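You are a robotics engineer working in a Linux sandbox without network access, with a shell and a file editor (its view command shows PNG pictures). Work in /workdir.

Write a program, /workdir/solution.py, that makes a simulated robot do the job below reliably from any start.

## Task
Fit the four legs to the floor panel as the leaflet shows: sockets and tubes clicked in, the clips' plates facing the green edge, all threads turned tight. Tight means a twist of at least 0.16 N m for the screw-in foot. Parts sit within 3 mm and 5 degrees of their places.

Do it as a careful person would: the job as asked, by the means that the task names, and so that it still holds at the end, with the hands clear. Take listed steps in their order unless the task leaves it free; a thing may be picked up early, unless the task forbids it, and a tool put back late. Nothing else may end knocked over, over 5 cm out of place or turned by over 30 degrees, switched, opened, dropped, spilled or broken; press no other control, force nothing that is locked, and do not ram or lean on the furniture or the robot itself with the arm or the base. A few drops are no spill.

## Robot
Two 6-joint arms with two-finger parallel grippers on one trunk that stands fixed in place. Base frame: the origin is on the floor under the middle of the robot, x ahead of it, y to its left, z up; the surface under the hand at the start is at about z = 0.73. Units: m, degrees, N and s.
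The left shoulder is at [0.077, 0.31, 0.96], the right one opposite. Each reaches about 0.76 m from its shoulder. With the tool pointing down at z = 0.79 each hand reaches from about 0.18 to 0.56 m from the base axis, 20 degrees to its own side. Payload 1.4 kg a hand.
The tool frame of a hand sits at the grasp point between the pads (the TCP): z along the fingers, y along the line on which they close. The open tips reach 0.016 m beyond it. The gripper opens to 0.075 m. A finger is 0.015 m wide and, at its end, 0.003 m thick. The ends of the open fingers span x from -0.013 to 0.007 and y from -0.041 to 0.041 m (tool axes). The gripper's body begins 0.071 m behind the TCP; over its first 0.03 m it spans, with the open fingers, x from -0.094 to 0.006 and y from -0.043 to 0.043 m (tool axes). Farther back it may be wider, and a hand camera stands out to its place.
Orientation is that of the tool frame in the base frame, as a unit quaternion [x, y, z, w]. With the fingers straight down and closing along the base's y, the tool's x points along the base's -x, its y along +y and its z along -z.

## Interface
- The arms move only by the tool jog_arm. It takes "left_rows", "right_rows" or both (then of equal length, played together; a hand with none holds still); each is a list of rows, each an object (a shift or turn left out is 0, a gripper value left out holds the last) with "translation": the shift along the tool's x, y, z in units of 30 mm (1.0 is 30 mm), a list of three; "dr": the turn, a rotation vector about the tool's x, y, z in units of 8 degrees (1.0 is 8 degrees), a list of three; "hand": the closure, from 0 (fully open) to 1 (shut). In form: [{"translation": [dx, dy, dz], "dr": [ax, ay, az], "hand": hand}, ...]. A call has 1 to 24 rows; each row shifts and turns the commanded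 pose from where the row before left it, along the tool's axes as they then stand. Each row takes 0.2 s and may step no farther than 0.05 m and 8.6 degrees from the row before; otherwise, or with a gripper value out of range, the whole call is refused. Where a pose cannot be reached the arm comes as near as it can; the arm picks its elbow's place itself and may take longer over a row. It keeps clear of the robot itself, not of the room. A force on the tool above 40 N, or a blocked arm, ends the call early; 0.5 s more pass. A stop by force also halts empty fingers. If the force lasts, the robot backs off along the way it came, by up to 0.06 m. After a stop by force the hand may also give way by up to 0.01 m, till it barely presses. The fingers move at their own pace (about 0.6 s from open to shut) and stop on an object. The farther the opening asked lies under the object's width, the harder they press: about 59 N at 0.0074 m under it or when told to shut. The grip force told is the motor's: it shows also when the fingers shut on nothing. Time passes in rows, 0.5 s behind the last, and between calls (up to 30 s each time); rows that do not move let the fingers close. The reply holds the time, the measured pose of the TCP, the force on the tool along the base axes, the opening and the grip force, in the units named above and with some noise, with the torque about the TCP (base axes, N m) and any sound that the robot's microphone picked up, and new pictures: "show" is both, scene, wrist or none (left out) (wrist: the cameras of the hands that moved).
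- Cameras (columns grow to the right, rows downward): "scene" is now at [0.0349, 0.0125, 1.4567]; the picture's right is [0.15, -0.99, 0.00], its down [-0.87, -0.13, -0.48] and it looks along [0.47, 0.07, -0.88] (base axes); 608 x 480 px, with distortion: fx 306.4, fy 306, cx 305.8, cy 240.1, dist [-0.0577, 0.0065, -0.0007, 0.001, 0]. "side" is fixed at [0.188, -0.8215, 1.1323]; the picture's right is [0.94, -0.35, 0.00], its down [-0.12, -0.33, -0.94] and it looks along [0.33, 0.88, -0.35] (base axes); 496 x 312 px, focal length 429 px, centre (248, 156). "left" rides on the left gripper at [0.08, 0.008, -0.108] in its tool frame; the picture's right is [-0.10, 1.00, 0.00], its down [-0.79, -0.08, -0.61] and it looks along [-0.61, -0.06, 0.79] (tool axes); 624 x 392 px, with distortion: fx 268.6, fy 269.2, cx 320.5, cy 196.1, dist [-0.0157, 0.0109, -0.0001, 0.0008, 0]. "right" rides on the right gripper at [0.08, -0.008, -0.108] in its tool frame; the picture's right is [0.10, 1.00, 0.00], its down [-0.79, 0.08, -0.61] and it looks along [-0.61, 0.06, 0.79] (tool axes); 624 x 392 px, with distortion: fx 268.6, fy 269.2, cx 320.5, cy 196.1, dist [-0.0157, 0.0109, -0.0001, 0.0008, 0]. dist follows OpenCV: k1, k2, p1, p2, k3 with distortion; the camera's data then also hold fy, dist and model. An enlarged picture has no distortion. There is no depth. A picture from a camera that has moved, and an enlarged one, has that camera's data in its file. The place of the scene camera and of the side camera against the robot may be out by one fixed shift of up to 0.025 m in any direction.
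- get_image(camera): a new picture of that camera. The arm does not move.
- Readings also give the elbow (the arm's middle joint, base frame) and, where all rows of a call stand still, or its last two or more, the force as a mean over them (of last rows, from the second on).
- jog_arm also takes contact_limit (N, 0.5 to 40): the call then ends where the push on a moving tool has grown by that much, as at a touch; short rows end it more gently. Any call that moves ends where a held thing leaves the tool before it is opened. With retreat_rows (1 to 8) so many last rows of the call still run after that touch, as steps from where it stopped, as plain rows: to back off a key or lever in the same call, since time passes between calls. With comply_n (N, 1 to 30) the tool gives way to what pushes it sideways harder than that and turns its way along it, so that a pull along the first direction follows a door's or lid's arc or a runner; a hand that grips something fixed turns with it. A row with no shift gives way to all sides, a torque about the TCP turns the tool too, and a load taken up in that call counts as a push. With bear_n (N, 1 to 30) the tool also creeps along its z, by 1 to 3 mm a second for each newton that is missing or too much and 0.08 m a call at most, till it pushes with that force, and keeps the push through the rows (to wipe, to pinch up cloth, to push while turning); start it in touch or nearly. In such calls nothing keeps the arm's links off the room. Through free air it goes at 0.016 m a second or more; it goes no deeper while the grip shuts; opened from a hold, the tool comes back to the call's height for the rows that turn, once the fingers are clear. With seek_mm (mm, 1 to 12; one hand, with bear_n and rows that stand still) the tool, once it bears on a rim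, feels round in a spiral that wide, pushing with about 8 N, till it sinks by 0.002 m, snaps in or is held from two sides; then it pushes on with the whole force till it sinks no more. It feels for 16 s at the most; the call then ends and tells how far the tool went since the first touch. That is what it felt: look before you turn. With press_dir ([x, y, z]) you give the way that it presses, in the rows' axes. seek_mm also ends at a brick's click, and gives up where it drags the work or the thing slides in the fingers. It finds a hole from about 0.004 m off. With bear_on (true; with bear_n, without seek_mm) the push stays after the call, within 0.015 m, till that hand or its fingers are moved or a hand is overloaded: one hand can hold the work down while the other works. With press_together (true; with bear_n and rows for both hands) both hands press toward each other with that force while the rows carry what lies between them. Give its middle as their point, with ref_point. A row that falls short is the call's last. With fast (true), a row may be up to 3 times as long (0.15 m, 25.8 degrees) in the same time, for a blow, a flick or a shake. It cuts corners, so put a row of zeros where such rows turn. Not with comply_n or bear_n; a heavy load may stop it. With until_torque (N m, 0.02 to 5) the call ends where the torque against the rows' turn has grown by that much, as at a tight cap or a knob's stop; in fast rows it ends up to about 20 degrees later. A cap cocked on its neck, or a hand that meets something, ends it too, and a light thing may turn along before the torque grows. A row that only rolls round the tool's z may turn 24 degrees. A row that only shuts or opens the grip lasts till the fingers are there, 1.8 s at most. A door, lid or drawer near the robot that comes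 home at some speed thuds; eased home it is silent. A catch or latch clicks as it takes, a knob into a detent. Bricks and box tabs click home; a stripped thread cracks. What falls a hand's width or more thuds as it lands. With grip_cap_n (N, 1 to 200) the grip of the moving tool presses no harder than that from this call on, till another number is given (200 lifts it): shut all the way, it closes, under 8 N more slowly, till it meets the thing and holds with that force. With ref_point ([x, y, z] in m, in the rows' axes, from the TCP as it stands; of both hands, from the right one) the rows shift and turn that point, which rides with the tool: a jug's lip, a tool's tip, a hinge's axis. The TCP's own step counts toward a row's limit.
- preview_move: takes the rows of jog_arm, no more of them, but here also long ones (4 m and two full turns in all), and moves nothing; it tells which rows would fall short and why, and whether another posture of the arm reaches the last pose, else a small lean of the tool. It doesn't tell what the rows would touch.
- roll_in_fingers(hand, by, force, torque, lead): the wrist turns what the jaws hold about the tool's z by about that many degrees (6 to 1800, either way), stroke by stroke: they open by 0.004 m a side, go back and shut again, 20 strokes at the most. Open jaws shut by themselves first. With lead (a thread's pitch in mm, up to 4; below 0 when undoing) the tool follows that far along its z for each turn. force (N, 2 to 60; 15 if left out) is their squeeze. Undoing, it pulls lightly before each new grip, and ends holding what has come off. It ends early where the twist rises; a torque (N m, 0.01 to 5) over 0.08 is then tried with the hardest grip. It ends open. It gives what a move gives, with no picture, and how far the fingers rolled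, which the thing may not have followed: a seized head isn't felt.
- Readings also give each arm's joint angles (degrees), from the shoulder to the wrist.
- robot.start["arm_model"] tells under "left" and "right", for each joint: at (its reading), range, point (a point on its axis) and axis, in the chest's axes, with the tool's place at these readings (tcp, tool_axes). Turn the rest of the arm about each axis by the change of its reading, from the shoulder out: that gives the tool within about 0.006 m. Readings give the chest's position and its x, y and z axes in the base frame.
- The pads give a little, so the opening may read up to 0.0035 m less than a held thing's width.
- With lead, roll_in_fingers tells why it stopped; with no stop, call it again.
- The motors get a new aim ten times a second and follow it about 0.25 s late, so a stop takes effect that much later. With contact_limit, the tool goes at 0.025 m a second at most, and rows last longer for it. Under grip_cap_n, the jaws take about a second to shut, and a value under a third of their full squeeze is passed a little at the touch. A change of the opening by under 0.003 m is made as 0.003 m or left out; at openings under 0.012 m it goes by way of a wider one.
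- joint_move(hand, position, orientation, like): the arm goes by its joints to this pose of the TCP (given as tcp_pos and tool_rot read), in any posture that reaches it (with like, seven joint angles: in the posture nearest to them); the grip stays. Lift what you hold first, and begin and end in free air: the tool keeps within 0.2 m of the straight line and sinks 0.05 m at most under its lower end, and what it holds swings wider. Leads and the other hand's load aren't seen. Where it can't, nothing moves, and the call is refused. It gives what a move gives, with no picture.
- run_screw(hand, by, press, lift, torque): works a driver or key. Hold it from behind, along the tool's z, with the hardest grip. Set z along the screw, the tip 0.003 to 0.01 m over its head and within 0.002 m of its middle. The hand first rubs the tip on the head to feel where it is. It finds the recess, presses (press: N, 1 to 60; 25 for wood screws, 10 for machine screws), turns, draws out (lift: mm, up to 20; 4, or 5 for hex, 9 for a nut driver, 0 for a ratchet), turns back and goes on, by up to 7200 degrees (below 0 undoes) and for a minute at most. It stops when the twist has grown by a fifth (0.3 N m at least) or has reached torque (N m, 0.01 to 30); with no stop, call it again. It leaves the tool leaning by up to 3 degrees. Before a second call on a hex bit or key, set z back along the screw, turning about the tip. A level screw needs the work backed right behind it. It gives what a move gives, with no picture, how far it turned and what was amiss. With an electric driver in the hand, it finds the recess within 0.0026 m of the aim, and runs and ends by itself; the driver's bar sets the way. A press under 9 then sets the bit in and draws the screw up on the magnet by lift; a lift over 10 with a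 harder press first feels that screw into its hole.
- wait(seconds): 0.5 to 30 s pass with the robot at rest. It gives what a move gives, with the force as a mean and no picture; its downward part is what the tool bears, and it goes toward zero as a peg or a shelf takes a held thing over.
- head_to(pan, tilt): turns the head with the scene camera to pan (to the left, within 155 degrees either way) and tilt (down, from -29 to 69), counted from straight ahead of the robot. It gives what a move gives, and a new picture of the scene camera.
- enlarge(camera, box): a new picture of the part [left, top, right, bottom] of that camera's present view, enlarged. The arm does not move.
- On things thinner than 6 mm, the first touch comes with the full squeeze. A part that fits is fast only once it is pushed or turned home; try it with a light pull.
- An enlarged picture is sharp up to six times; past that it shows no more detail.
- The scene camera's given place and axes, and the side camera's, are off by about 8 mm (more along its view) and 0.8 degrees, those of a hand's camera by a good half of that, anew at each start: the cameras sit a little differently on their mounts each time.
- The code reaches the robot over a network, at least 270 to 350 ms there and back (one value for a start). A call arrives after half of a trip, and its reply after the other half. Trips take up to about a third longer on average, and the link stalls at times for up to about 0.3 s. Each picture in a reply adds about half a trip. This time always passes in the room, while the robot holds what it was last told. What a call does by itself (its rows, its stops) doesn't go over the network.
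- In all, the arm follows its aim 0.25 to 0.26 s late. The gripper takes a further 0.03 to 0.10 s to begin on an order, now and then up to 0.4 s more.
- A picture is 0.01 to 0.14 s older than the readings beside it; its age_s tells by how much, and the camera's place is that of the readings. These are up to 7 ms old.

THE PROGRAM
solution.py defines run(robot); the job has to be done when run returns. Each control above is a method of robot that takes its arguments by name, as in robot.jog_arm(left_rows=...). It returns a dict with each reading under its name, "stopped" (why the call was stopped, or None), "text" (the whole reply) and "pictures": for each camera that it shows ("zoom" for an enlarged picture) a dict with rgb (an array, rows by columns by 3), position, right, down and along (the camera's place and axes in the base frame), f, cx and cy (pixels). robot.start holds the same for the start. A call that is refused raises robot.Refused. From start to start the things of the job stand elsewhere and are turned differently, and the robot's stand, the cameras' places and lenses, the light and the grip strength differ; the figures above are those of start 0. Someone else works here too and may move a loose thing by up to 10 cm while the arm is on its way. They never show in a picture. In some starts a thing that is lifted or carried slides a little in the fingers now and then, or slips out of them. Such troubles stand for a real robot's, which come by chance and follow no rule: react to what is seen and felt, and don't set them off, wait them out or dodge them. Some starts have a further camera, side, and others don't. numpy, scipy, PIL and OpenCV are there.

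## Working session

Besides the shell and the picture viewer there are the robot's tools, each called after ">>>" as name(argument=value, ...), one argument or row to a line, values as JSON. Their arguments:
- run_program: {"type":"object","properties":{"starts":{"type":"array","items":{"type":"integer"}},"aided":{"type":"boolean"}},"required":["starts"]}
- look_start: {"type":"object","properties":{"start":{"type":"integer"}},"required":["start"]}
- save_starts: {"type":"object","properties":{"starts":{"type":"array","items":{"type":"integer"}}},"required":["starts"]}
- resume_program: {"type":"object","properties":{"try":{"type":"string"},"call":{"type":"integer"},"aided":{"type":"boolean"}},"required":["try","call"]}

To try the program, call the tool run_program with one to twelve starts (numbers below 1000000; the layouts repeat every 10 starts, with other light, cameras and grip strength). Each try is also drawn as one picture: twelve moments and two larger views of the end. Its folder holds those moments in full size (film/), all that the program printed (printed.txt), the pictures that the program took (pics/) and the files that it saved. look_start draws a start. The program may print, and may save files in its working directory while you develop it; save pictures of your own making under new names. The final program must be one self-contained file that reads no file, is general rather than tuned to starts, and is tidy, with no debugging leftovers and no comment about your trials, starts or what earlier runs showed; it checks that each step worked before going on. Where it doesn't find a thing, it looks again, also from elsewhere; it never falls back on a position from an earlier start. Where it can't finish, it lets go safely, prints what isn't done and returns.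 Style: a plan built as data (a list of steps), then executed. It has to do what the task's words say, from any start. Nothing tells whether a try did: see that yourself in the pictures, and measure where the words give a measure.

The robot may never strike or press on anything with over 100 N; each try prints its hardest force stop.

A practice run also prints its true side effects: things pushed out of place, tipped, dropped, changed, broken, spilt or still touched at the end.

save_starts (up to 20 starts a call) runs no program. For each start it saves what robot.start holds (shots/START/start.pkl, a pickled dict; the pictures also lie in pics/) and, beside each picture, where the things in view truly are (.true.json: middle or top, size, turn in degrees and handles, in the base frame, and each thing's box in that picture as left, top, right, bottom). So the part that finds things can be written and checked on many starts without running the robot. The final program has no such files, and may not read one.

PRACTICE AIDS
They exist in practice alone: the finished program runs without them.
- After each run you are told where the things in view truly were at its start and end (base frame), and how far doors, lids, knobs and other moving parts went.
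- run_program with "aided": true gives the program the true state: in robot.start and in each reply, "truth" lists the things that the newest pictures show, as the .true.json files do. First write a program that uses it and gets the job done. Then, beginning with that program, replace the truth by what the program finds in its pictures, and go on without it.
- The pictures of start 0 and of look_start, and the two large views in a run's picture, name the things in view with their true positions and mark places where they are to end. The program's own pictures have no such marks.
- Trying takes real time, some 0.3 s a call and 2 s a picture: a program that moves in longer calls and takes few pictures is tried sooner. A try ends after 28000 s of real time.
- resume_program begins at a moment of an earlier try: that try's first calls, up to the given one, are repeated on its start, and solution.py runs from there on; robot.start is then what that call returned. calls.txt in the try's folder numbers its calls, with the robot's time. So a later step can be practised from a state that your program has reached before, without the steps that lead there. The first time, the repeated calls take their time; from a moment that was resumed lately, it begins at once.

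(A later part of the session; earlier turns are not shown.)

View /tmp/m2342.png

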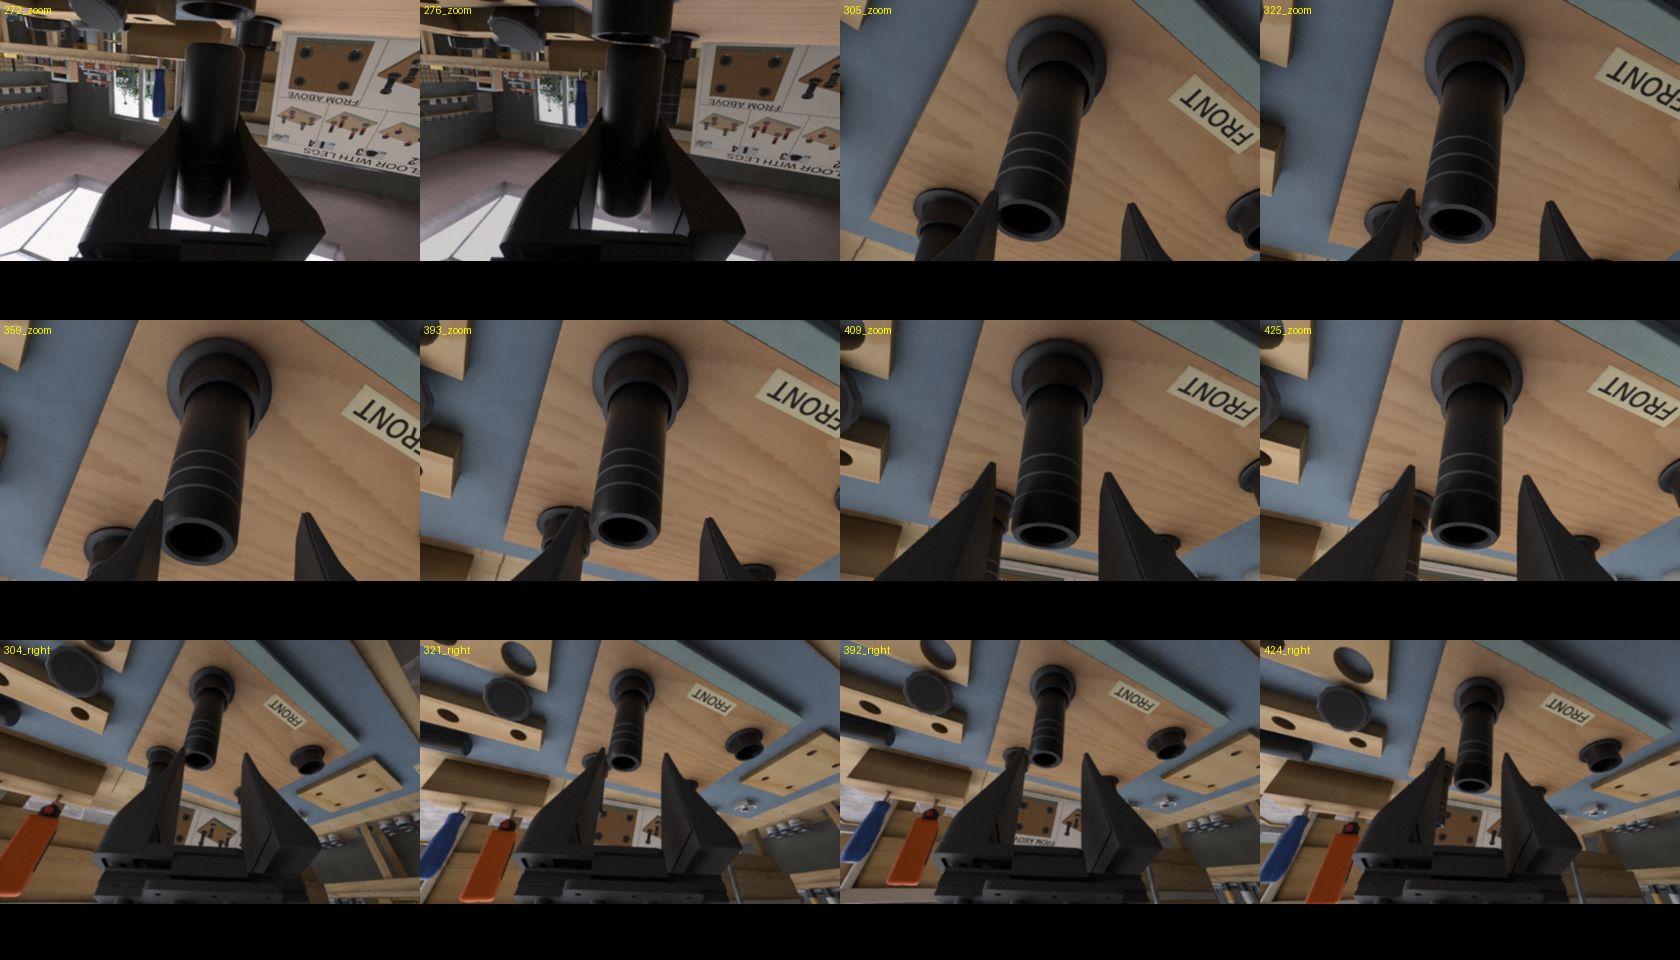

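```bash
cd /workdir && sed -n 120,370p src/f_move.py
```

```text
    # ---- the hands' cameras

    def hide_hand(self, view, arm):
        """Hides the hand that carries the view's camera."""
        tool = view.camera @ inverse(arm.model.lens())
        view.hide([apply(tool, piece) for piece in hand_pieces(arm.width)], int(view.focal[0] / 130) + 1)
        return view

    def hide_parts(self, view, keep=(), within=np.inf):
        """Hides the parts that are within so far of the camera, but for those to keep."""
        for part in self.bench.parts:
            ahead = (part.middle - view.eye) @ view.camera[:3, 2]
            if part not in keep and ahead > 0.05 and norm(part.middle - view.eye) < within:
                view.hide(part.pieces, int(view.focal[0] * (3 if part.state == "held" else 1.5) * MM / ahead) + 1)
        return view

    def wrist_view(self, arm):
        if arm.picture is None:
            arm.send([arm.aim] * 2, show=True)
        if arm.held and arm.held.state == "held":
            arm.held.pose = arm.tool @ arm.grip
        return self.hide_hand(View(arm.picture, arm.model.camera(arm.q)), arm)

    def close_view(self, arm, part):
        """An enlarged picture of a part from the hand's camera."""
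        view = self.wrist_view(arm)
        pixels = view.project(apply(part.pose, part.shape.points))
        low, high = pixels.min(0), pixels.max(0)
        half = view.size * np.clip(((high - low) / view.size).max() * 1.5, 1 / 6, 1) / 2
        middle = np.clip((low + high) / 2, half, view.size - half)
        box = np.round(np.concatenate([middle - half, middle + half])).astype(int).tolist()
        return self.hide_hand(View(self.robot.enlarge(camera=arm.side, box=box)["pictures"]["zoom"], view.camera), arm)

    def fix_mount(self, arm):
        """Finds the camera's true place on the hand from the outline of the open fingers."""
        view = View(arm.picture, arm.model.mount)
        fits = [fit(Fingers(arm.width), view, pose(p=view.camera[:3, 2] * depth), spread(0.005, 0.45),
                    (16, 10, 6, 3, 2), pivot=view.eye, in_pixels=True, expected=np.eye(4))
                for depth in (0, -0.008, 0.008)]
        best = max(fits, key=lambda found: found.edges.support)
        if best.edges.support > 0.72:
            arm.model.learn_mount(inverse(best.pose) @ arm.model.mount, spread(0.4 * MM, 3.0))
        return best.edges.support > 0.72

    def fix(self, arm, leg=None):
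        """Corrects where the hand is from the woodwork in its picture, and from what stands on the given leg.

        Returns whether that worked.
        """
        bench, view = self.bench, self.wrist_view(arm)
        pivot = apply(arm.tool, EZ * 0.04)
        doubt = arm.model.doubt(arm.q, pivot)
        size = np.sqrt(np.trace(doubt[:3, :3])) + 0.15 * np.sqrt(np.trace(doubt[3:, 3:]))
        standing = [bench.on_leg(kind, leg) for kind in SNAP_IN if leg is not None and bench.fitted(kind, leg)]
        landmarks = []
        if standing:
            own_view = self.hide_parts(view.copy(), standing, norm(standing[0].middle - view.eye) + 0.01)
            landmarks = [(own_view, LEG if len(standing) > 1 else SHAPES["socket"], shift(*LEG_PLACES[leg], PANEL_TOP))]
        self.hide_parts(view)
        near, wide = (8, 5, 3, 2), (16, 12, 8, 5, 3, 2)
        for far_off, play, reaches in ((size > 0.012, 0.5 * MM, wide if size > 0.005 else near),
                                       (False, 4 * MM, wide), (True, 4 * MM, wide)):
            moved = view.copy()
            if far_off:
                doubt = doubt + spread(0.007, 1)
                search_camera(moved, bench.panel, pivot, np.sqrt(doubt[0, 0]), np.sqrt(doubt[3, 3]) / DEG)
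            panel, covariance, fixed, top = locate_camera(moved, bench.panel, pivot, 4 * doubt + spread(0.002, 0.5),
                                                          play, reaches, landmarks)
            hits = np.concatenate([fixed.hit, top.hit])
            enough = hits.sum() > 30 or (hits.sum() > 11 and hits.mean() > 0.8 and reaches is near)
            if enough and all(len(edges.hit) < 25 or edges.support > 0.45 for edges in (fixed, top)):
                arm.model.learn(arm.q, moved.camera, pivot, covariance)
                bench.move_panel(panel)
                return True
        return False

    def sight(self, arm, part):
        """Finds a part's exact pose with the hand's camera. Returns whether it is about where it was thought to be."""
        loose, view = part.leg is None, self.close_view(arm, part)
        carriers = [self.bench.on_leg(kind, part.leg) for kind in SNAP_IN if not loose]
        self.hide_parts(view, [part, *carriers], norm(part.middle - view.eye))
        if not loose and len(Edges(view, part.shape, part.pose, MM).hit) < 35:      # hidden by what is above it
            return True
        if loose:
            doubt = spread([0.003, 0.003, 0.002], [3, 3, 10])
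            steps = [(x, y, 0, 0, 0, turn * DEG)
                     for x, y, turn in corners((-0.007, 0, 0.007), (-0.007, 0, 0.007), (-12, 0, 12))]
        else:
            doubt = spread([0.0015, 0.0015, 0.003], [2, 2, 6])
            steps = [(0, 0, z, 0, 0, turn * DEG) for z in (-0.006, 0, 0.006) for turn in range(-24, 25, 12)]
        found = fit_widely(part.shape, view, part.pose, doubt, apply(part.pose, part.shape.middle * loose), steps, 0.7)
        if part.kind == "tube" and loose:
            found = right_way_round(view, found, doubt)
        if found.edges.support < 0.45:
            return False
        slide = rested(part.shape, found.pose, view.eye, self.bench.panel) @ inverse(found.pose)
        if loose and 1.5 * MM < norm(slide[:3, 3]) < 7 * MM:    # it lies on the woodwork, so the hand is that far off
            found.pose, arm.model.local = slide @ found.pose, slide @ arm.model.local
        change, part.pose = mismatch(part.pose, found.pose, part.middle), found.pose
        return norm(change[:3]) < 0.009 and norm(change[3:]) < 12 * DEG

    def look_in_hand(self, arm):
        """Finds how the held part lies in the fingers. Returns how far its leading end has shifted."""
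        part, before = arm.held, arm.grip
        view = self.close_view(arm, part)
        self.hide_parts(view, [part], norm(part.middle - view.eye))
        view.camera, doubt = arm.model.lens(), spread([0.003, 0.001, 0.003], [1.5, 5, 3])
        slides = [(x, 0, z, 0, turn * DEG, 0)
                  for x, z, turn in corners((-0.006, 0, 0.006), (-0.006, 0, 0.006), range(-24, 25, 12))]
        if part.kind == "tube" and angle(apply(inverse(before), view.eye) - part.shape.middle, -EZ) < 22 * DEG:
            found = fit(part.shape, view, before, doubt / 4, CLOSE_REACHES, PAD)    # its closed end shows no tilt
        else:
            found = fit_widely(part.shape, view, before, doubt, PAD, slides, 0.8)
        if part.kind == "tube":
            found = right_way_round(view, found, doubt)
        if found.edges.support < 0.4:
            raise Trouble(f"the {part.kind} is not to be made out in the fingers")
        arm.grip = found.pose
        tip = EZ * SEATS[part.kind].tip
        return norm(apply(arm.grip, tip) - apply(before, tip))

    def look_down(self, arm, x, y, lean=0, turn=0, tilt=0, reach=None):
        """Holds the open hand over the bench, toward the place x, y, and takes a picture. Returns whether it can."""
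        shoulder = apply(arm.model.base, ARM_BASE[arm.side])
        toward, m = np.array([x, y]) - shoulder[:2], -MIRROR[arm.side]
        azimuth = np.arctan2(toward[1], toward[0])
        axes = tool_axes(azimuth, lean * DEG) @ rot(EX * m * tilt * DEG) @ rot(EZ * m * turn * DEG)
        place = shoulder + heading(azimuth) * (reach or np.clip(norm(toward), 0.3, 0.45)) - EZ * 0.025
        if arm.model.joints(pose(axes, place))[1] < 2 * DEG:
            return False
        self.travel_to(arm, pose(axes, place), opening=OPEN, show=True, rest=3)
        return True

    def calibrate(self, arm):
        """Shows the board to the hand's camera from several postures."""
        mounted = False
        for y, reach, lean, turn, tilt in ((0.2, 0.37, 0, 0, 0), (0.05, 0.42, 5, -60, 20), (0.25, 0.40, 5, 60, -15),
                                           (0.05, 0.48, 25, 0, 0), (0.3, 0.36, -10, -20, 10), (0.15, 0.4, 0, 30, 0)):
            needed = not mounted or len(arm.model.fixes) < 4
            if needed and self.look_down(arm, 0, -MIRROR[arm.side] * y, lean, turn, tilt, reach):
                mounted = mounted or self.fix_mount(arm)
                self.fix(arm)
        if len(arm.model.fixes) < 2:
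            raise Trouble(f"the {arm.side} hand's camera cannot make out the board")
        self.bench.base = nudged(arm.model.base, arm.model.x[:6])

    # ---- the head's camera

    def find_board(self):
        for side, arm in self.arms.items():
            arm.jump(park_joints(side))
        for pan, tilt in HEAD_LOOKS:
            picture = self.robot.head_to(pan=pan, tilt=tilt)["pictures"]["scene"]
            view = View(picture, stated_camera(picture))
            board = search_board(view)
            if board is None:
                continue
            view.camera = inverse(board) @ view.camera
            if locate_camera(view, np.eye(4), EZ * 0.75, spread(0.02, 2), 0.002, (5, 3, 2))[2].support > 0.35:
                self.head_frame = view.camera @ inverse(stated_camera(picture))
                board = inverse(self.head_frame)
                yaw = np.arctan2(board[1, 0], board[0, 0])
                base = inverse(pose(rot(EZ * yaw), apply(board, EZ * 0.75) * [1, 1, 0]))
                self.bench = Bench(base)
                for arm in self.arms.values():
                    arm.model.base = base
                return
        raise Trouble("the kit's board is not to be seen")

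    def head_view(self, pan, tilt):
        """A sharp view of the whole bench, put together from enlarged pictures; it also tells where the panel lies."""
        bench, picture = self.bench, self.robot.head_to(pan=pan, tilt=tilt)["pictures"]["scene"]
        overview = View(picture, self.head_frame @ stated_camera(picture))
        locate_camera(overview, bench.panel, EZ * 0.75, spread(0.008, 1), 0.002, (6, 4, 3, 2))
        zone = overview.project(corners((TABLE[0], 0.235), TABLE[2:4], (TABLE_TOP, 0.775)))
        low, high = np.maximum(zone.min(0), 0), np.minimum(zone.max(0), overview.size)
        size = overview.size / 4.8
        xs, ys = (np.linspace(a, b - n, int(np.ceil((b - a - 8) / (n - 8)))) for a, b, n in zip(low, high, size))
        boxes = [np.round([x, y, x + size[0], y + size[1]]).astype(int).tolist() for x, y in itertools.product(xs, ys)]
        view = stitched(overview, [self.robot.enlarge(camera="scene", box=box)["pictures"]["zoom"] for box in boxes])
        for start in (bench.panel, search_panel(view)):
            moved = self.hide_parts(view.copy())
            panel, _, fixed, top = locate_camera(moved, start, EZ * 0.75, spread(0.004, 0.4), 0.006, (18, 10, 6, 3, 2))
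            if min(fixed.support, top.support) > 0.45:
                bench.move_panel(panel)
                return view.copy(camera=moved.camera)
        raise Trouble("the panel is not to be made out")

    # ---- taking stock

    def check_legs(self, view):
        """Sees what is on each leg, save for sockets and tubes that have clicked in."""
        bench, finder = self.bench, Finder(view.copy(), self.bench.panel)
        for kind, leg in reversed(ORDER):
            part, carrier = bench.on_leg(kind, leg), SEATS[kind].carrier
            if (carrier is None or bench.fitted(carrier, leg)) and not (kind in SNAP_IN and bench.fitted(kind, leg)):
                guess = finder.seated(kind, bench.seat(kind, leg))
                if guess.score > (0.45 if part else 0.6):
                    if part is None:
                        part = Part(kind, guess.pose, "placed", leg)
                        bench.parts.append(part)
                    part.pose = guess.pose
                    part.state = part.state if bench.looks_home(part, 3 * DEG) else "placed"
                elif part and part.state != "fitted":
                    bench.parts.remove(part)
            if bench.on_leg(kind, leg):
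                finder.claim(SHAPES[kind], bench.on_leg(kind, leg).pose)

    def search(self, view, last_seen=()):
        """Adds the parts that are missing and show in the view, looking first where some were last seen."""
        finder = Finder(view, self.bench.panel)
        for part in self.bench.parts:
            if (part.middle - view.eye) @ view.camera[:3, 2] > 0.05:
                finder.claim(part.shape, part.pose)
        hints = [Guess(part.kind, part.pose, False) for part in last_seen]
        for guess in sorted(finder.search(hints), key=by_score, reverse=True):
            if self.bench.missing(guess.kind) > 0:
                self.bench.parts.append(Part(guess.kind, guess.pose))

    def survey(self):
        """Takes stock of the bench anew with the head's camera, turning the head for what is missing."""
        bench, seen = self.bench, False
        last_seen = [part for part in bench.parts if part.state == "loose"]
        for arm in self.arms.values():
            self.park(arm)
        for pan, tilt in HEAD_LOOKS:
            if not seen or any(bench.missing(kind) > 0 for kind in SEATS):
                try:
                    view = self.head_view(pan, tilt)
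                except Trouble:
                    continue
                if not seen:
                    bench.parts = [part for part in bench.parts if part.state != "loose"]
                    self.check_legs(view)
                self.search(view, () if seen else last_seen)
                seen = True
        if not seen:
            raise Trouble("the panel is not to be made out")
        for part in sorted(last_seen, key=lambda part: not part.shifted):   # out of the head's sight, till a hand looks
            if bench.missing(part.kind) > 0 and all(norm(part.middle - other.middle) > 0.028 for other in bench.parts):
                bench.parts.append(part)

    def sweep(self, kind):
        """Looks for a missing part from close by, with the hands' cameras."""
        for arm, y, (x, lean) in itertools.product(self.arms.values(), (0.08, 0.28, 0.48), ((-0.2, -15), (0.05, 5))):
            if not self.bench.loose(kind) and self.look_down(arm, x, -MIRROR[arm.side] * y, lean):
                self.fix(arm)
                self.search(self.wrist_view(arm))
```

```bash
cd /workdir && sed -n 1,300p src/c_vision.py
```

```text
# --------------------------------------------------------------------------------------
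# Seeing: fitting the kit's edges to pictures
# --------------------------------------------------------------------------------------

def stated_camera(picture):
    axes = np.stack([picture["right"], picture["down"], picture["along"]], 1)
    return pose(Rotation.from_matrix(axes).as_matrix(), picture["position"])


def spread(metres, degrees):
    """Covariance of a pose that is known to about so much."""
    return np.diag(np.concatenate([np.broadcast_to(metres, 3), np.broadcast_to(degrees, 3) * DEG]) ** 2)


def sample(image, pixels):
    flat = pixels.reshape(len(pixels), -1, 2).astype(np.float32)
    values = cv2.remap(image, flat, None, cv2.INTER_LINEAR, borderMode=cv2.BORDER_REPLICATE)
    return values.reshape(pixels.shape[:-1] + image.shape[2:])


class View:
    """A picture, the pose of its camera in the board's frame, and what is hidden in it."""

    def __init__(self, picture, camera):
        self.rgb = np.asarray(picture["rgb"], np.float32)
        self.size = np.array(self.rgb.shape[1::-1])
        self.focal = np.array([picture["f"], picture.get("fy", picture["f"])], float)
        self.centre = np.array([picture["cx"], picture["cy"]], float)
        self.dist = np.array(picture.get("dist", np.zeros(5)), float)
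        self.camera = camera
        self.hidden = np.zeros(self.rgb.shape[:2], np.uint8)

    @property
    def eye(self):
        return self.camera[:3, 3]

    def project(self, points):
        local = (points - self.eye) @ self.camera[:3, :3]
        flat = np.clip(local[..., :2] / np.maximum(local[..., 2:], 5 * MM), -2.0, 2.0)
        if self.dist.any():
            k1, k2, p1, p2 = self.dist[:4]
            x, y = flat[..., 0], flat[..., 1]
            r2 = x * x + y * y
            gain = 1 + k1 * r2 + k2 * r2 * r2
            flat = np.stack([x * gain + 2 * p1 * x * y + p2 * (r2 + 2 * x * x),
                             y * gain + 2 * p2 * x * y + p1 * (r2 + 2 * y * y)], -1)
        return flat * self.focal + self.centre

    def ray(self, pixels):
        """The lines of sight through pixels, with the distortion left out."""
        flat = (pixels - self.centre) / self.focal
        return np.concatenate([flat, np.ones_like(flat[..., :1])], -1) @ self.camera[:3, :3].T

    def on_level(self, pixels, z):
        rays = self.ray(pixels)
        return self.eye + rays * (z - self.eye[2]) / np.minimum(rays[..., 2:], -0.05)

    def copy(self, **changes):
        other = copy.copy(self)
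        vars(other).update({"hidden": self.hidden.copy(), **changes})
        other.size = np.array(other.hidden.shape[::-1])
        return other

    def shrunk(self, scale):
        rgb, hidden = (cv2.resize(image, None, fx=scale, fy=scale, interpolation=cv2.INTER_AREA)
                       for image in (self.rgb, self.hidden))
        return self.copy(rgb=rgb, hidden=hidden, focal=self.focal * scale, centre=(self.centre + 0.5) * scale - 0.5)

    def cropped(self, corner, size):
        """An empty square of this view, to paint on."""
        return self.copy(hidden=np.zeros((size, size), np.uint8), centre=self.centre - corner)

    def shows(self, pixels, border=3):
        within = np.all((pixels > border) & (pixels < self.size - 1 - border), -1)
        index = np.clip(pixels + 0.5, 0, self.size - 1).astype(int)
        return within & (self.hidden[index[..., 1], index[..., 0]] == 0)

    def paint(self, mask, pieces, margin=0):
        for piece in pieces:
            hull = cv2.convexHull(np.round(self.project(piece) * 4).astype(np.int32))
            cv2.fillConvexPoly(mask, hull, 1, shift=2)
            if margin:
                cv2.polylines(mask, [hull], True, 1, 2 * margin, shift=2)
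        return mask

    def hide(self, pieces, margin=3):
        self.paint(self.hidden, pieces, margin)

    def warmth(self, blur=1.0):
        soft = cv2.GaussianBlur(self.rgb, (0, 0), blur)
        return np.log((soft[..., 0] + 6) / (soft[..., 2] + 6))


def find_edges(view, shape, points, tangents, kinds, reach):
    """Looks across each model edge for an edge in the picture, within reach (pixels, one for each point).

    Returns the pixels, their normals, the offsets at which edges lie, and the edges' contrast.
    """
    pixels = view.project(points)
    along = unit(view.project(points + 1e-4 * tangents) - pixels)
    normals = along[:, ::-1] * [-1, 1]
    stride = max(0.5, reach.max() / 14)
    offsets = np.arange(-int(reach.max() / stride) - 5, int(reach.max() / stride) + 6) * stride
    line = pixels[:, None] + offsets[:, None] * normals[:, None]
    profile = sum(sample(view.rgb, line + s * max(1, stride) * along[:, None]) for s in (-1, 0, 1)) / 3
    sigma = max(1.0 / stride, 1.0)
    light = profile.mean(2)
    level = light.mean(1, keepdims=True) + 15
    rise = ndimage.gaussian_filter1d(light, sigma, order=1) * sigma * 2.5 / level
    tint = ndimage.gaussian_filter1d(profile[..., 0] - profile[..., 2], sigma, order=1) * sigma * 2.5 / level
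    either = np.hypot(rise, tint)
    outline = np.hypot(np.maximum(rise, 0), tint) if shape.dark else either
    wood = -ndimage.gaussian_filter1d(profile[..., 0], sigma, order=1) * sigma * 2.5 / level
    stripe = (ndimage.gaussian_filter1d(light, sigma) - ndimage.gaussian_filter1d(light, 2.5 * sigma)) * 2.5 / level
    strength = np.choose(kinds[:, None], [outline, either, stripe, wood])
    before, middle, after = strength[:, :-2], strength[:, 1:-1], strength[:, 2:]
    closeness = (offsets[1:-1] / reach[:, None]) ** 2
    peaks = np.where((middle > before) & (middle >= after) & (closeness <= 1), middle * np.exp(-0.7 * closeness), 0)
    rows, best = np.arange(len(points)), peaks.argmax(1)
    a, b, c = before[rows, best], middle[rows, best], after[rows, best]
    found = offsets[best + 1] + stride * np.clip(0.5 * (a - c) / np.minimum(a - 2 * b + c, -1e-9), -0.5, 0.5)
    return pixels, normals, found, np.where(peaks[rows, best] > 0, b, 0)


class Edges:
    """A shape's edges at pose T, measured against a view. The reach is in metres at the edge, or in pixels."""

    def __init__(self, view, shape, T, reach, in_pixels=False):
        points, tangents, kinds = shape.edges(apply(inverse(T), view.eye))
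        points, tangents = apply(T, points), tangents @ T[:3, :3].T
        shown = view.shows(view.project(points))
        points, tangents, self.kinds = points[shown], tangents[shown], kinds[shown]
        self.points, self.slope, self.error, self.hit = points, points, np.zeros(0), np.zeros(0, bool)
        if len(points):
            pixel = np.maximum((points - view.eye) @ view.camera[:3, 2], 0.02) / view.focal[0]
            window = np.full(len(points), float(reach)) if in_pixels else np.maximum(reach / pixel, 2.0)
            pixels, normals, found, contrast = find_edges(view, shape, points, tangents, self.kinds, window)
            slope = np.sum((view.project(points + 1e-5 * np.eye(3)[:, None]) - pixels) * normals, 2).T / 1e-5
            noise = np.maximum(window / 5, 0.35) * np.where(self.kinds == CREASE, 1.6, 1.0)
            good = contrast > 0.07
            self.points, self.slope, self.error = points[good], (slope / noise[:, None])[good], (found / noise)[good]
            self.hit = good & (abs(found) < np.maximum(1.0, 0 if in_pixels else 0.7 * MM / pixel))

    def rows(self, pivot):
        """How each error changes with a shift of the pivot and a turn about it."""
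        return np.concatenate([self.slope, np.cross(self.points - pivot, self.slope)], 1)

    def share(self, *kinds):
        """The share of the edge points of these kinds that lie on an edge in the picture."""
        chosen = np.isin(self.kinds, kinds)
        return self.hit[chosen].sum() / (chosen.sum() + 2)

    @property
    def support(self):
        return self.share(OUTLINE, CREASE, STRIPE, WOOD_EDGE)


@dataclass
class Fit:
    pose: np.ndarray
    covariance: np.ndarray                          # of a shift of the pivot and a turn about it
    edges: Edges


def turned_about(T, pivot, step):
    R = rot(step[3:])
    return pose(R, pivot + step[:3] - R @ pivot) @ T


def mismatch(A, B, pivot):
    """The shift of the pivot and the turn about it that carry pose A to pose B."""
    D = B @ inverse(A)
    moved = (D[..., :3, :3] @ pivot[..., None])[..., 0] + D[..., :3, 3]
    return np.concatenate([moved - pivot, rotvec(D[..., :3, :3])], -1)


def robust_step(rows, error, covariance, drift):
    """The step that best removes the errors, heeding few of the large ones, and its covariance."""
    prior, step = np.linalg.inv(covariance), np.zeros(len(drift))
    for softness in (3.0, 2.0, 1.5, 1.0, 1.0):
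        weight = 0.25 / (1 + ((error - rows @ step) / softness) ** 2)
        information = (rows.T * weight) @ rows + prior
        step = np.linalg.solve(information, (rows.T * weight) @ error - prior @ drift)
    return step, np.linalg.inv(information)


def fit(shape, view, T, covariance, reaches, pivot=None, in_pixels=False, expected=None):
    """Moves a shape from pose T till its edges lie on those in the view, narrowing the search through the reaches.

    The covariance tells how far the shape may be from the expected pose (T, if none is given).
    """
    expected = T if expected is None else expected
    anchor = shape.middle if pivot is None else apply(inverse(expected), pivot)
    for reach in reaches:
        edges, centre = Edges(view, shape, T, reach, in_pixels), apply(T, anchor)
        drift = mismatch(expected, T, apply(expected, anchor))
        step, doubt = robust_step(edges.rows(centre), edges.error, covariance, drift)
        T = turned_about(T, centre, step)
    if shape.round:
        T = pose(swing(expected[:3, 2], T[:3, 2]) @ expected[:3, :3], T[:3, 3])
    return Fit(T, doubt, edges)


CLOSE_REACHES = np.array([4, 2.5, 1.5, 1, 0.7]) * MM


def fit_widely(shape, view, T, covariance, pivot, steps, good_enough):
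    """Fits a part seen from close by; where that is poor, also from each of the steps away from pose T."""
    found = fit(shape, view, T, covariance, CLOSE_REACHES, pivot)
    if found.edges.support > good_enough:
        return found
    starts = [turned_about(T, pivot, np.array(step)) for step in steps]
    starts.sort(key=lambda start: -fit(shape, view, start, covariance, CLOSE_REACHES[:2], pivot).edges.support)
    others = [fit(shape, view, start, 2 * covariance, np.append(4 * MM, CLOSE_REACHES), pivot) for start in starts[:4]]
    best = max(others, key=lambda other: other.edges.support)
    return best if best.edges.support > max(found.edges.support + 0.08, 0.55) else found


def right_way_round(view, found, covariance):
    """A tube's fit, or the one end for end where that clearly meets its stripes and bore better."""
    turned = fit(SHAPES["tube"], view, found.pose @ END_FOR_END, covariance, CLOSE_REACHES[2:])
    return turned if turned.edges.share(CREASE, STRIPE) > max(found.edges.share(CREASE, STRIPE) + 0.15, 0.5) else found


def locate_camera(view, panel, pivot, covariance, play, reaches, landmarks=()):
    """Corrects the view's camera from the woodwork's edges, and the pose of the panel, which lies loose.

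    Play is how far the panel may have slid. Landmarks are (view, shape, pose on the panel) of things fitted to it.
    Returns the panel's pose, the camera's covariance, and the edges of the board and of the panel.
    """
    prior = np.diag(np.concatenate([np.zeros(6), [play ** 2, play ** 2, (play / 0.2) ** 2]]))
    prior[:6, :6] = covariance
    drift = np.zeros(9)
    for reach in reaches:
        groups = [Edges(view, FIXTURE_EDGES, np.eye(4), reach, True), Edges(view, PANEL_EDGES, panel, reach, True)]
        for own_view, shape, T in landmarks:
            own_view.camera = view.camera
            groups.append(Edges(own_view, shape, panel @ T, reach, True))
        rows = [np.column_stack([g.rows(pivot), g.rows(panel[:3, 3])[:, [0, 1, 5]] * (g is not groups[0])])
                for g in groups]
        step, doubt = robust_step(np.concatenate(rows), np.concatenate([g.error for g in groups]), prior, drift)
        drift += step
        view.camera = inverse(turned_about(np.eye(4), pivot, step[:6])) @ view.camera
        panel = turned_about(panel, panel[:3, 3], np.array([*step[6:8], 0, 0, 0, step[8]]))
    return panel, doubt[:6, :6], groups[0], groups[1]


def search_board(view):
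    """The board's pose in the frame of the view's camera pose, from the pattern of blue and wood."""
    cell = 5 * MM
    xs, ys = np.arange(0.05, 1.0, cell), np.arange(-0.9, 0.9, cell)
    grid = np.stack(np.broadcast_arrays(xs[:, None], ys, BOARD_TOP), -1)
    flat = sample(view.warmth(), view.project(grid))
    local = np.stack(np.broadcast_arrays(np.arange(-0.2, 0.22, cell)[:, None], np.arange(-0.49, 0.49, cell), 0.0), -1)
    best = (-1.0, None)
    for yaw in np.arange(-24, 25, 2) * DEG:
        pattern = (ground(local @ rot(EZ * yaw)) != BOARD_TOP).astype(np.float32)
        _, score, _, (column, row) = cv2.minMaxLoc(cv2.matchTemplate(flat, pattern, cv2.TM_CCOEFF_NORMED))
        if score > best[0]:
            best = (score, pose(rot(EZ * yaw), np.array([xs[row], ys[column], 0]) - local[0, 0]))
    return best[1] if best[0] > 0.4 else None


def shown_ground(view, panel, border):
    """Points on and round the board that the view shows, and which of them are on the blue."""
    points = corners(np.arange(-0.185, 0.21, 0.011), np.arange(-0.48, 0.49, 0.011), [0])
    points[:, 2] = ground(points, panel)
    points = points[view.shows(view.project(points), border)]
    return points, points[:, 2] == BOARD_TOP


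def search_camera(view, panel, pivot, metres, degrees):
    """Turns and shifts the view's camera about the pivot till the pattern of blue and wood is met."""
    points, blue = shown_ground(view, panel, 25)
    if min(blue.sum(), (~blue).sum()) < 20:
        return
    wanted = unit(blue.mean() - blue)
    random = np.random.default_rng(0)
    best, width = np.zeros(6), np.array([metres] * 3 + [degrees * DEG] * 3)
    for blur in (10, 7, 5, 3, 2):
        warmth = view.warmth(blur)
        steps = best + np.concatenate([np.zeros((1, 6)), random.normal(size=(150, 6))]) * width
        moved = (points - pivot) @ np.swapaxes(rot(steps[:, 3:]), 1, 2) + (pivot + steps[:, None, :3])
        seen = sample(warmth, view.project(moved))
        score = unit(seen - seen.mean(1, keepdims=True)) @ wanted
        best, width = steps[np.argsort(-score)[:5]].mean(0), width * 0.6
    view.camera = inverse(turned_about(np.eye(4), pivot, best)) @ view.camera


def search_panel(view):
    """The panel's rough pose: where its edges have wood within and none without."""
    tries = corners(np.arange(-0.11, 0.111, 0.006), np.arange(-0.11, 0.111, 0.006), np.arange(-30, 31, 3) * DEG)
    rim = corners((-0.115, 0.135), np.linspace(-0.13, 0.13, 9), [PANEL_TOP])
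    sides = corners(np.linspace(-0.1, 0.12, 8), (-0.15, 0.15), [PANEL_TOP])
    outward = np.concatenate([np.sign(rim) * EX, np.sign(sides) * EY]) * 0.009
    poses, warmth = pose(rot(tries[:, 2:] * EZ), tries * [1, 1, 0]), view.warmth(4)
    within, without = (sample(warmth, view.project(apply(poses, np.concatenate([rim, sides]) + way * outward)))
                       for way in (-1, 1))
    return poses[(within - without).sum(1).argmax()]
```

```bash
cd /workdir && cat src/e_arm.py
```

```text
# --------------------------------------------------------------------------------------
# One arm: where it truly is, and how to move it
# --------------------------------------------------------------------------------------

STIFFNESS = np.array([80, 80, 80, 10, 10, 10.0])    # N m / rad
USUAL_LAG = np.array([[0.35, 1.4, 0.7, 0.7, 0.55, 0.55], [0.35, 1.05, 0.7, 0.6, 0.55, 0.55]]) * DEG     # back, forth
ROW_SHIFT, ROW_TURN = 0.048, 8.3 * DEG


class Trouble(Exception):
    """A step went wrong; what is known of the bench may be out of date."""


class Blocked(Trouble):
    """An arm has given up pushing."""


class Hemmed(Trouble):
    """An arm may not aim any farther beyond the work, and so cannot push harder."""


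class Calibration:
    """The true poses of the tool and its camera for given joint readings, learnt from the camera's fixes.

    The unknowns are the pose of the robot's base, an offset for each joint and the camera's mount.
    """
    PRIOR = np.concatenate([[0.015] * 3, np.radians([0.5, 0.5, 1]), np.radians([0.7, 1, 1, 3, 3, 3]),
                            [0.005] * 3, [0.45 * DEG] * 3])
    PLAY = spread(0.8 * MM, 0.2)                    # what the model leaves unexplained

    def __init__(self, side, base, mount):
        self.side, self.base, self.mount = side, base, mount
        self.x = np.zeros(18)
        self.covariance = np.diag(self.PRIOR ** 2)
        self.fixes = []
        self.mount_fix = None
        self.local = np.eye(4)

    def _tool(self, q, x):
        return nudged(self.base, x[:6]) @ forward(self.side, q + x[6:12])

    def _camera(self, q, x):
        return self._tool(q, x) @ nudged(self.mount, x[12:])

    def tool(self, q):
        return self.local @ self._tool(q, self.x)

    def camera(self, q):
        return self.local @ self._camera(q, self.x)

    def lens(self):
        """The camera's pose in the tool's frame."""
        return nudged(self.mount, self.x[12:])

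    def joints(self, T):
        q, room = solve_joints(self.side, inverse(self.local @ nudged(self.base, self.x[:6])) @ T)
        q = q - self.x[6:12]
        return q, np.minimum(room, np.minimum(q - JOINT_LOW, JOINT_HIGH - q).min(-1))

    def skeleton(self, q):
        points, _, T = chain(self.side, q + self.x[6:12])
        base = self.local @ nudged(self.base, self.x[:6])
        return apply(base, points), base @ T

    def doubt(self, q, pivot):
        """Covariance of the camera's pose, as a shift of the pivot and a turn about it."""
        camera = self._camera(q, self.x)
        J = np.stack([mismatch(camera, self._camera(q, self.x + 1e-5 * e), pivot) for e in np.eye(18)], 1) / 1e-5
        return J @ self.covariance @ J.T + self.PLAY

    def learn_mount(self, lens, covariance):
        self.mount_fix = (lens, np.linalg.cholesky(np.linalg.inv(covariance)).T)
        self._solve()

    def learn(self, q, camera, pivot, covariance):
        self.fixes = self.fixes[:6] + self.fixes[6:][-24:]
        self.fixes.append((q, camera, pivot, np.linalg.cholesky(np.linalg.inv(covariance + 3 * self.PLAY)).T))
        self._solve()
        rest = mismatch(self._camera(q, self.x), camera, pivot)
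        self.local = turned_about(np.eye(4), pivot, 3 * self.PLAY @ np.linalg.solve(3 * self.PLAY + covariance, rest))

    def _solve(self):
        fixes = [np.array(column) for column in zip(*self.fixes)]

        def errors(x):
            out = [x / self.PRIOR]
            if self.mount_fix:
                lens, weight = self.mount_fix
                out.append(weight @ mismatch(nudged(self.mount, x[12:]), lens, np.zeros(3)))
            if fixes:
                q, cameras, pivots, weights = fixes
                e = (weights @ mismatch(self._camera(q, x), cameras, pivots)[..., None])[..., 0]
                out.append((e * trust[:, None]).ravel())
            return np.concatenate(out)

        trust = np.ones(len(self.fixes))
        for _ in range(3):
            now = errors(self.x)
            J = np.stack([errors(self.x + 1e-6 * e) - now for e in np.eye(18)], 1) / 1e-6
            self.covariance = np.linalg.inv(J.T @ J)
            self.x = self.x - self.covariance @ J.T @ now
            if len(trust) > 3:
                trust = 1 / np.hypot(1, norm(errors(self.x)[-6 * len(trust):].reshape(-1, 6), axis=1) / trust / 4)


class Arm:
    """Moves one arm. The joints are soft and stick, so each aim leads the wanted angle by the friction's lag."""

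    def __init__(self, robot, side, base):
        self.robot, self.side = robot, side
        self.q = self.width = self.picture = None
        self._read(robot.start)
        mount = inverse(forward(side, self.q)) @ stated_camera(robot.start["pictures"][side])
        self.model = Calibration(side, base, mount)
        self.aim, self.goal = self.q.copy(), self.q.copy()
        self.drag = np.zeros(6)                     # the way each joint last moved
        self.lag = USUAL_LAG.copy()
        self.load = np.zeros(6)                     # joint torques that press on the work
        self.opening = OPEN
        self.held, self.grip = None, None           # the part in the fingers and its pose in the tool's frame
        self.clicked = False                        # whether a part has been heard to snap in
        self.adrift = np.inf                        # calls since the aim was exactly the robot's commanded pose

    def _read(self, reply):
        j, m = np.radians(reply[f"{self.side}_joint angles"]), MIRROR[self.side]
        q = np.array([m * j[0], j[1], j[3], j[4], m * (j[5] - np.pi / 2), m * j[6]])
        miss = reply[f"{self.side}_tcp_pos"] - forward(self.side, q)[:3, 3]
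        q[:3] += np.linalg.lstsq(jacobian(self.side, q)[:3, :3], miss, rcond=0.02)[0]
        self.q, self.width = q, reply[f"{self.side}_width"]
        self.picture = reply.get("pictures", {}).get(self.side)

    @property
    def tool(self):
        return self.model.tool(self.q)

    @property
    def wanted(self):
        return self.model.tool(self.goal)

    def balls(self, q, width=None, loaded=True):
        """Centres and radii of the balls that make up the arm, its hand and what it holds."""
        joints, T = self.model.skeleton(q)
        hand = hand_balls(self.width if width is None else width)
        if self.held and loaded:
            part = PART_BALLS[self.held.kind]
            hand = np.concatenate([hand, np.column_stack([apply(self.grip, part[:, :3]), part[:, 3]])])
        links, radii = link_balls(joints)
        return np.concatenate([apply(T, hand[:, :3]), links], -2), np.concatenate([hand[:, 3], radii])

    def jump(self, q):
        """Goes to joint angles q by the robot's own planner; this also makes the commanded pose known again."""
        T = forward(self.side, q)
        self._read(self.robot.joint_move(hand=self.side, position=T[:3, 3].tolist(),
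                                         orientation=Rotation.from_matrix(T[:3, :3]).as_quat().tolist()))
        self._rest_at(q, adrift=0)

    def _rest_at(self, q, adrift):
        self.aim, self.goal = q.copy(), q.copy()
        self.drag, self.load, self.adrift = np.zeros(6), np.zeros(6), adrift

    def _rows(self, aims, openings):
        rows, last = [], self.aim
        for aim, opening in zip(aims, openings):
            for count in itertools.count(1):
                between_aims = np.linspace(last, aim, count + 1)
                poses = forward(self.side, between_aims)
                steps = between(poses[:-1], poses[1:])
                if norm(steps[:, :3], axis=1).max() < ROW_SHIFT and norm(steps[:, 3:], axis=1).max() < ROW_TURN:
                    break
            rows += [(a, {"translation": (s[:3] / 0.03).tolist(), "dr": (s[3:] / (8 * DEG)).tolist(),
                          "hand": float(np.clip(1 - opening / OPEN, 0, 1))}) for a, s in zip(between_aims[1:], steps)]
            last = aim
        return rows

    def send(self, aims, openings=None, show=False, **options):
        """Plays joint aims as rows. Raises Trouble, with the arm at rest, where the robot ends the call early."""
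        rows = self._rows(aims, [self.opening] * len(aims) if openings is None else openings)
        calls = np.array_split(np.arange(len(rows)), -(-len(rows) // 24))
        for call in calls:
            extra = {"show": "wrist"} if show and call is calls[-1] else {}
            reply = self.robot.jog_arm(**{f"{self.side}_rows": [rows[i][1] for i in call]}, **extra, **options)
            self._read(reply)
            self.adrift += 1
            way = [self.aim] + [rows[i][0] for i in call]
            self.aim, self.opening = way[-1], OPEN * (1 - rows[call[-1]][1]["hand"])
            self.clicked |= any(word in str(reply.get("heard")) for word in ("snap", "click"))
            short = [str(value) for key, value in reply.items() if "out of reach" in key]
            lack = short and re.search(r"row (\d+).*short by ([\d.]+) m", short[0])
            if lack and self.load.any() and not reply["stopped"]:
                a, b = way[int(lack[1]) - 1:int(lack[1]) + 1]
                length = norm(between(forward(self.side, a), forward(self.side, b))[:3])
                self.aim, self.adrift = b + (a - b) * min(float(lack[2]) / max(length, MM), 1), np.inf
                raise Hemmed(f"the {self.side} arm stopped: {short[0]}")
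            if reply["stopped"] or short:
                self._rest_at(self.q, adrift=np.inf)
                why = reply["stopped"] or short[0]
                raise (Blocked if "blocked" in why else Trouble)(f"the {self.side} arm stopped: {why}")

    def _weight(self, q):
        """The shoulder's friction grows with the reach."""
        reach = 0.264 * np.sin(q[1]) + 0.252 * np.sin(q[1] + q[2] - 14 * DEG)
        return np.array([1, np.clip(reach / 0.4, 0.4, 1.5), 1, 1, 1, 1])

    def _lead(self, q):
        back, forth = self.lag * self._weight(q)
        return (forth - back) / 2 + (forth + back) / 2 * self.drag

    def aims_for(self, path, loads=None):
        """Joint aims that take the arm along a path of joint angles, with the given joint torques on the work."""
        aims = []
        for i, q in enumerate(path):
            self.drag = np.clip(self.drag + (q - self.goal) / (0.04 * DEG), -1, 1)
            self.goal = np.array(q)
            self.load = self.load if loads is None else loads[i]
            aims.append(q + self._lead(q) + self.load / STIFFNESS)
        return aims

    def follow(self, path, rest=2, **options):
        aims = self.aims_for(path)
        self.send(aims + aims[-1:] * rest, **options)

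    def _learn_lag(self, before):
        """After a slow move in free air: the lag of each joint that was driven is what it still trails by."""
        for j in np.flatnonzero(abs(self.drag) == 1):
            way = int(self.drag[j] > 0)
            trail = (self.aim[j] - self.q[j]) * self.drag[j] / self._weight(self.q)[j]
            moved = (self.q[j] - before[j]) * self.drag[j] > 0.12 * DEG
            if moved or trail > self.lag[way, j]:
                self.lag[way, j] += 0.4 * np.clip(trail - self.lag[way, j], -0.6 * DEG, 0.6 * DEG)
        self.lag = np.clip(self.lag, 0.4 * USUAL_LAG, 2 * USUAL_LAG)

    def nudge(self, step):
        """Moves the joints by a small step from where they are; those with none are left slack."""
        before = self.q
        self.goal, self.drag = self.q + step, np.sign(step)
        self.follow([self.goal])
        self._learn_lag(before)

    def line_to(self, T, step=0.012, partly=False):
        """Joint angles along the straight way from the wanted pose to pose T, or partly: as far as it can be gone."""
        start = self.wanted
        way = between(start, T)
        count = int(max(norm(way[:3]), norm(way[3:]) * 0.15) / step) + 1
        q, room = self.model.joints(np.array([nudged(start, way * (i + 1) / count) for i in range(count)]))
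        if partly:
            return np.concatenate([[self.goal], q[:np.append(room > 0, False).argmin()]])
        if room.min() < 0:
            raise Trouble(f"the {self.side} arm cannot reach that far")
        return q

    def glide(self, T, step=0.012, partly=False, **options):
        self.follow(self.line_to(T, step, partly), **options)

    def rise(self, height, **options):
        """Goes straight up, as far as it can."""
        self.glide(shift(0, 0, height) @ self.wanted, partly=True, **options)

    def draw_back(self, distance, **options):
        """Draws the hand back along its fingers, as far as it can."""
        self.glide(self.wanted @ shift(0, 0, -distance), 0.008, partly=True, **options)

    def point_jacobian(self, q, point):
        """How a point in the tool's frame moves in the board's frame with each joint (3, 6)."""
        return (apply(self.model.tool(q + 1e-5 * np.eye(6)), point) - apply(self.model.tool(q), point)).T / 1e-5

    def settle(self, T, point=PAD, within=1.5 * MM, above=0.0, tries=2):
        """Brings a point in the tool's frame to its place at pose T, in free air.

        With above, it stops that much short, so that the shoulder alone will lower it there. The big joints slip
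        too far at a time, so the last of the error is taken up by the wrist. Returns the error that is left.
        """
        q, room = self.model.joints(T)
        if room < 0:
            raise Trouble(f"the {self.side} arm cannot reach that far")
        J = self.point_jacobian(q, point)
        level = (np.eye(3) - np.outer(J[:, 1] / J[2, 1], EZ))[:2] if above else np.eye(3)[:2]
        q[1] += above / J[2, 1]
        for attempt in range(tries + 1):
            step = q - self.q
            miss, sunk, turned = level @ J @ step, J[2] @ step, norm(between(self.tool, self.model.tool(q))[3:])
            if attempt == tries or (norm(miss) < within and abs(sunk) < max(2.5 * MM, within) and turned < 1.3 * DEG):
                break
            if abs(sunk) < 2 * MM and abs(step[1:3]).max() < 1.2 * DEG and turned < 1.0 * DEG:
                step[1:3] = 0
            step *= abs(step) > np.array([0.3, 0.2, 0.3, 0, 0, 0.7]) * DEG
            step[3:5] += np.linalg.lstsq(level @ J[:, 3:5], miss - level @ J @ step, rcond=0.1)[0].clip(-DEG, DEG)
            step[3:5] *= abs(step[3:5]) * norm(J[:, 3:5], axis=0) > 0.5 * within
            self.nudge(step)
        return norm(miss)

    def lower(self, point, z):
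        """Lowers a point in the tool's frame to height z by the shoulder alone, so that no other joint slips."""
        step = np.eye(6)[1] * (z - apply(self.tool, point)[2]) / self.point_jacobian(self.q, point)[2, 1]
        self.goal, self.drag = self.q.copy(), np.zeros(6)
        self.follow(self.q + np.linspace(0.25, 1, 4)[:, None] * step)

    def bearing(self, point):
        """The joint torques with which a point in the tool's frame presses down by one newton."""
        return -self.point_jacobian(self.goal, point)[2]

    def bear(self, T, point, force):
        """Goes straight to pose T while the push at the point grows to the force."""
        path = self.line_to(T, 0.006)
        aims = self.aims_for(path, np.linspace(self.load, self.bearing(point) * force, len(path) + 1)[1:])
        self.send(aims + aims[-1:] * 2)

    def push(self, point, forces):
        """Presses down at the point with one force after the other, a row each."""
        self.send(self.aims_for([self.goal] * len(forces), np.outer(forces, self.bearing(point))))

    def twist(self):
        """The clockwise torque on what the fingers hold, from how far the joints trail; side loads are weighed out."""
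        J = jacobian(self.side, self.q)
        loads = np.diag([3, 3, 3.9, 0.25, 0.25, 10]) ** 2
        friction = np.diag([0.25, 1, 0.7, 0.05, 0.05, 0.03]) ** 2
        return -np.linalg.solve(J.T @ loads @ J + friction, J.T @ loads[:, 5]) @ (STIFFNESS * (self.goal - self.q))

    def relax(self):
        """Takes all load off the joints, so that nothing springs when the fingers open."""
        for _ in range(2 if self.load.any() else 1):
            self.load = np.zeros(6)
            self.nudge(np.zeros(6))

    def grasp(self, opening, force=200):
        """Moves the fingers, with the arm at rest."""
        self.send([self.aim] * 3, [opening] * 3, grip_cap_n=force)
```

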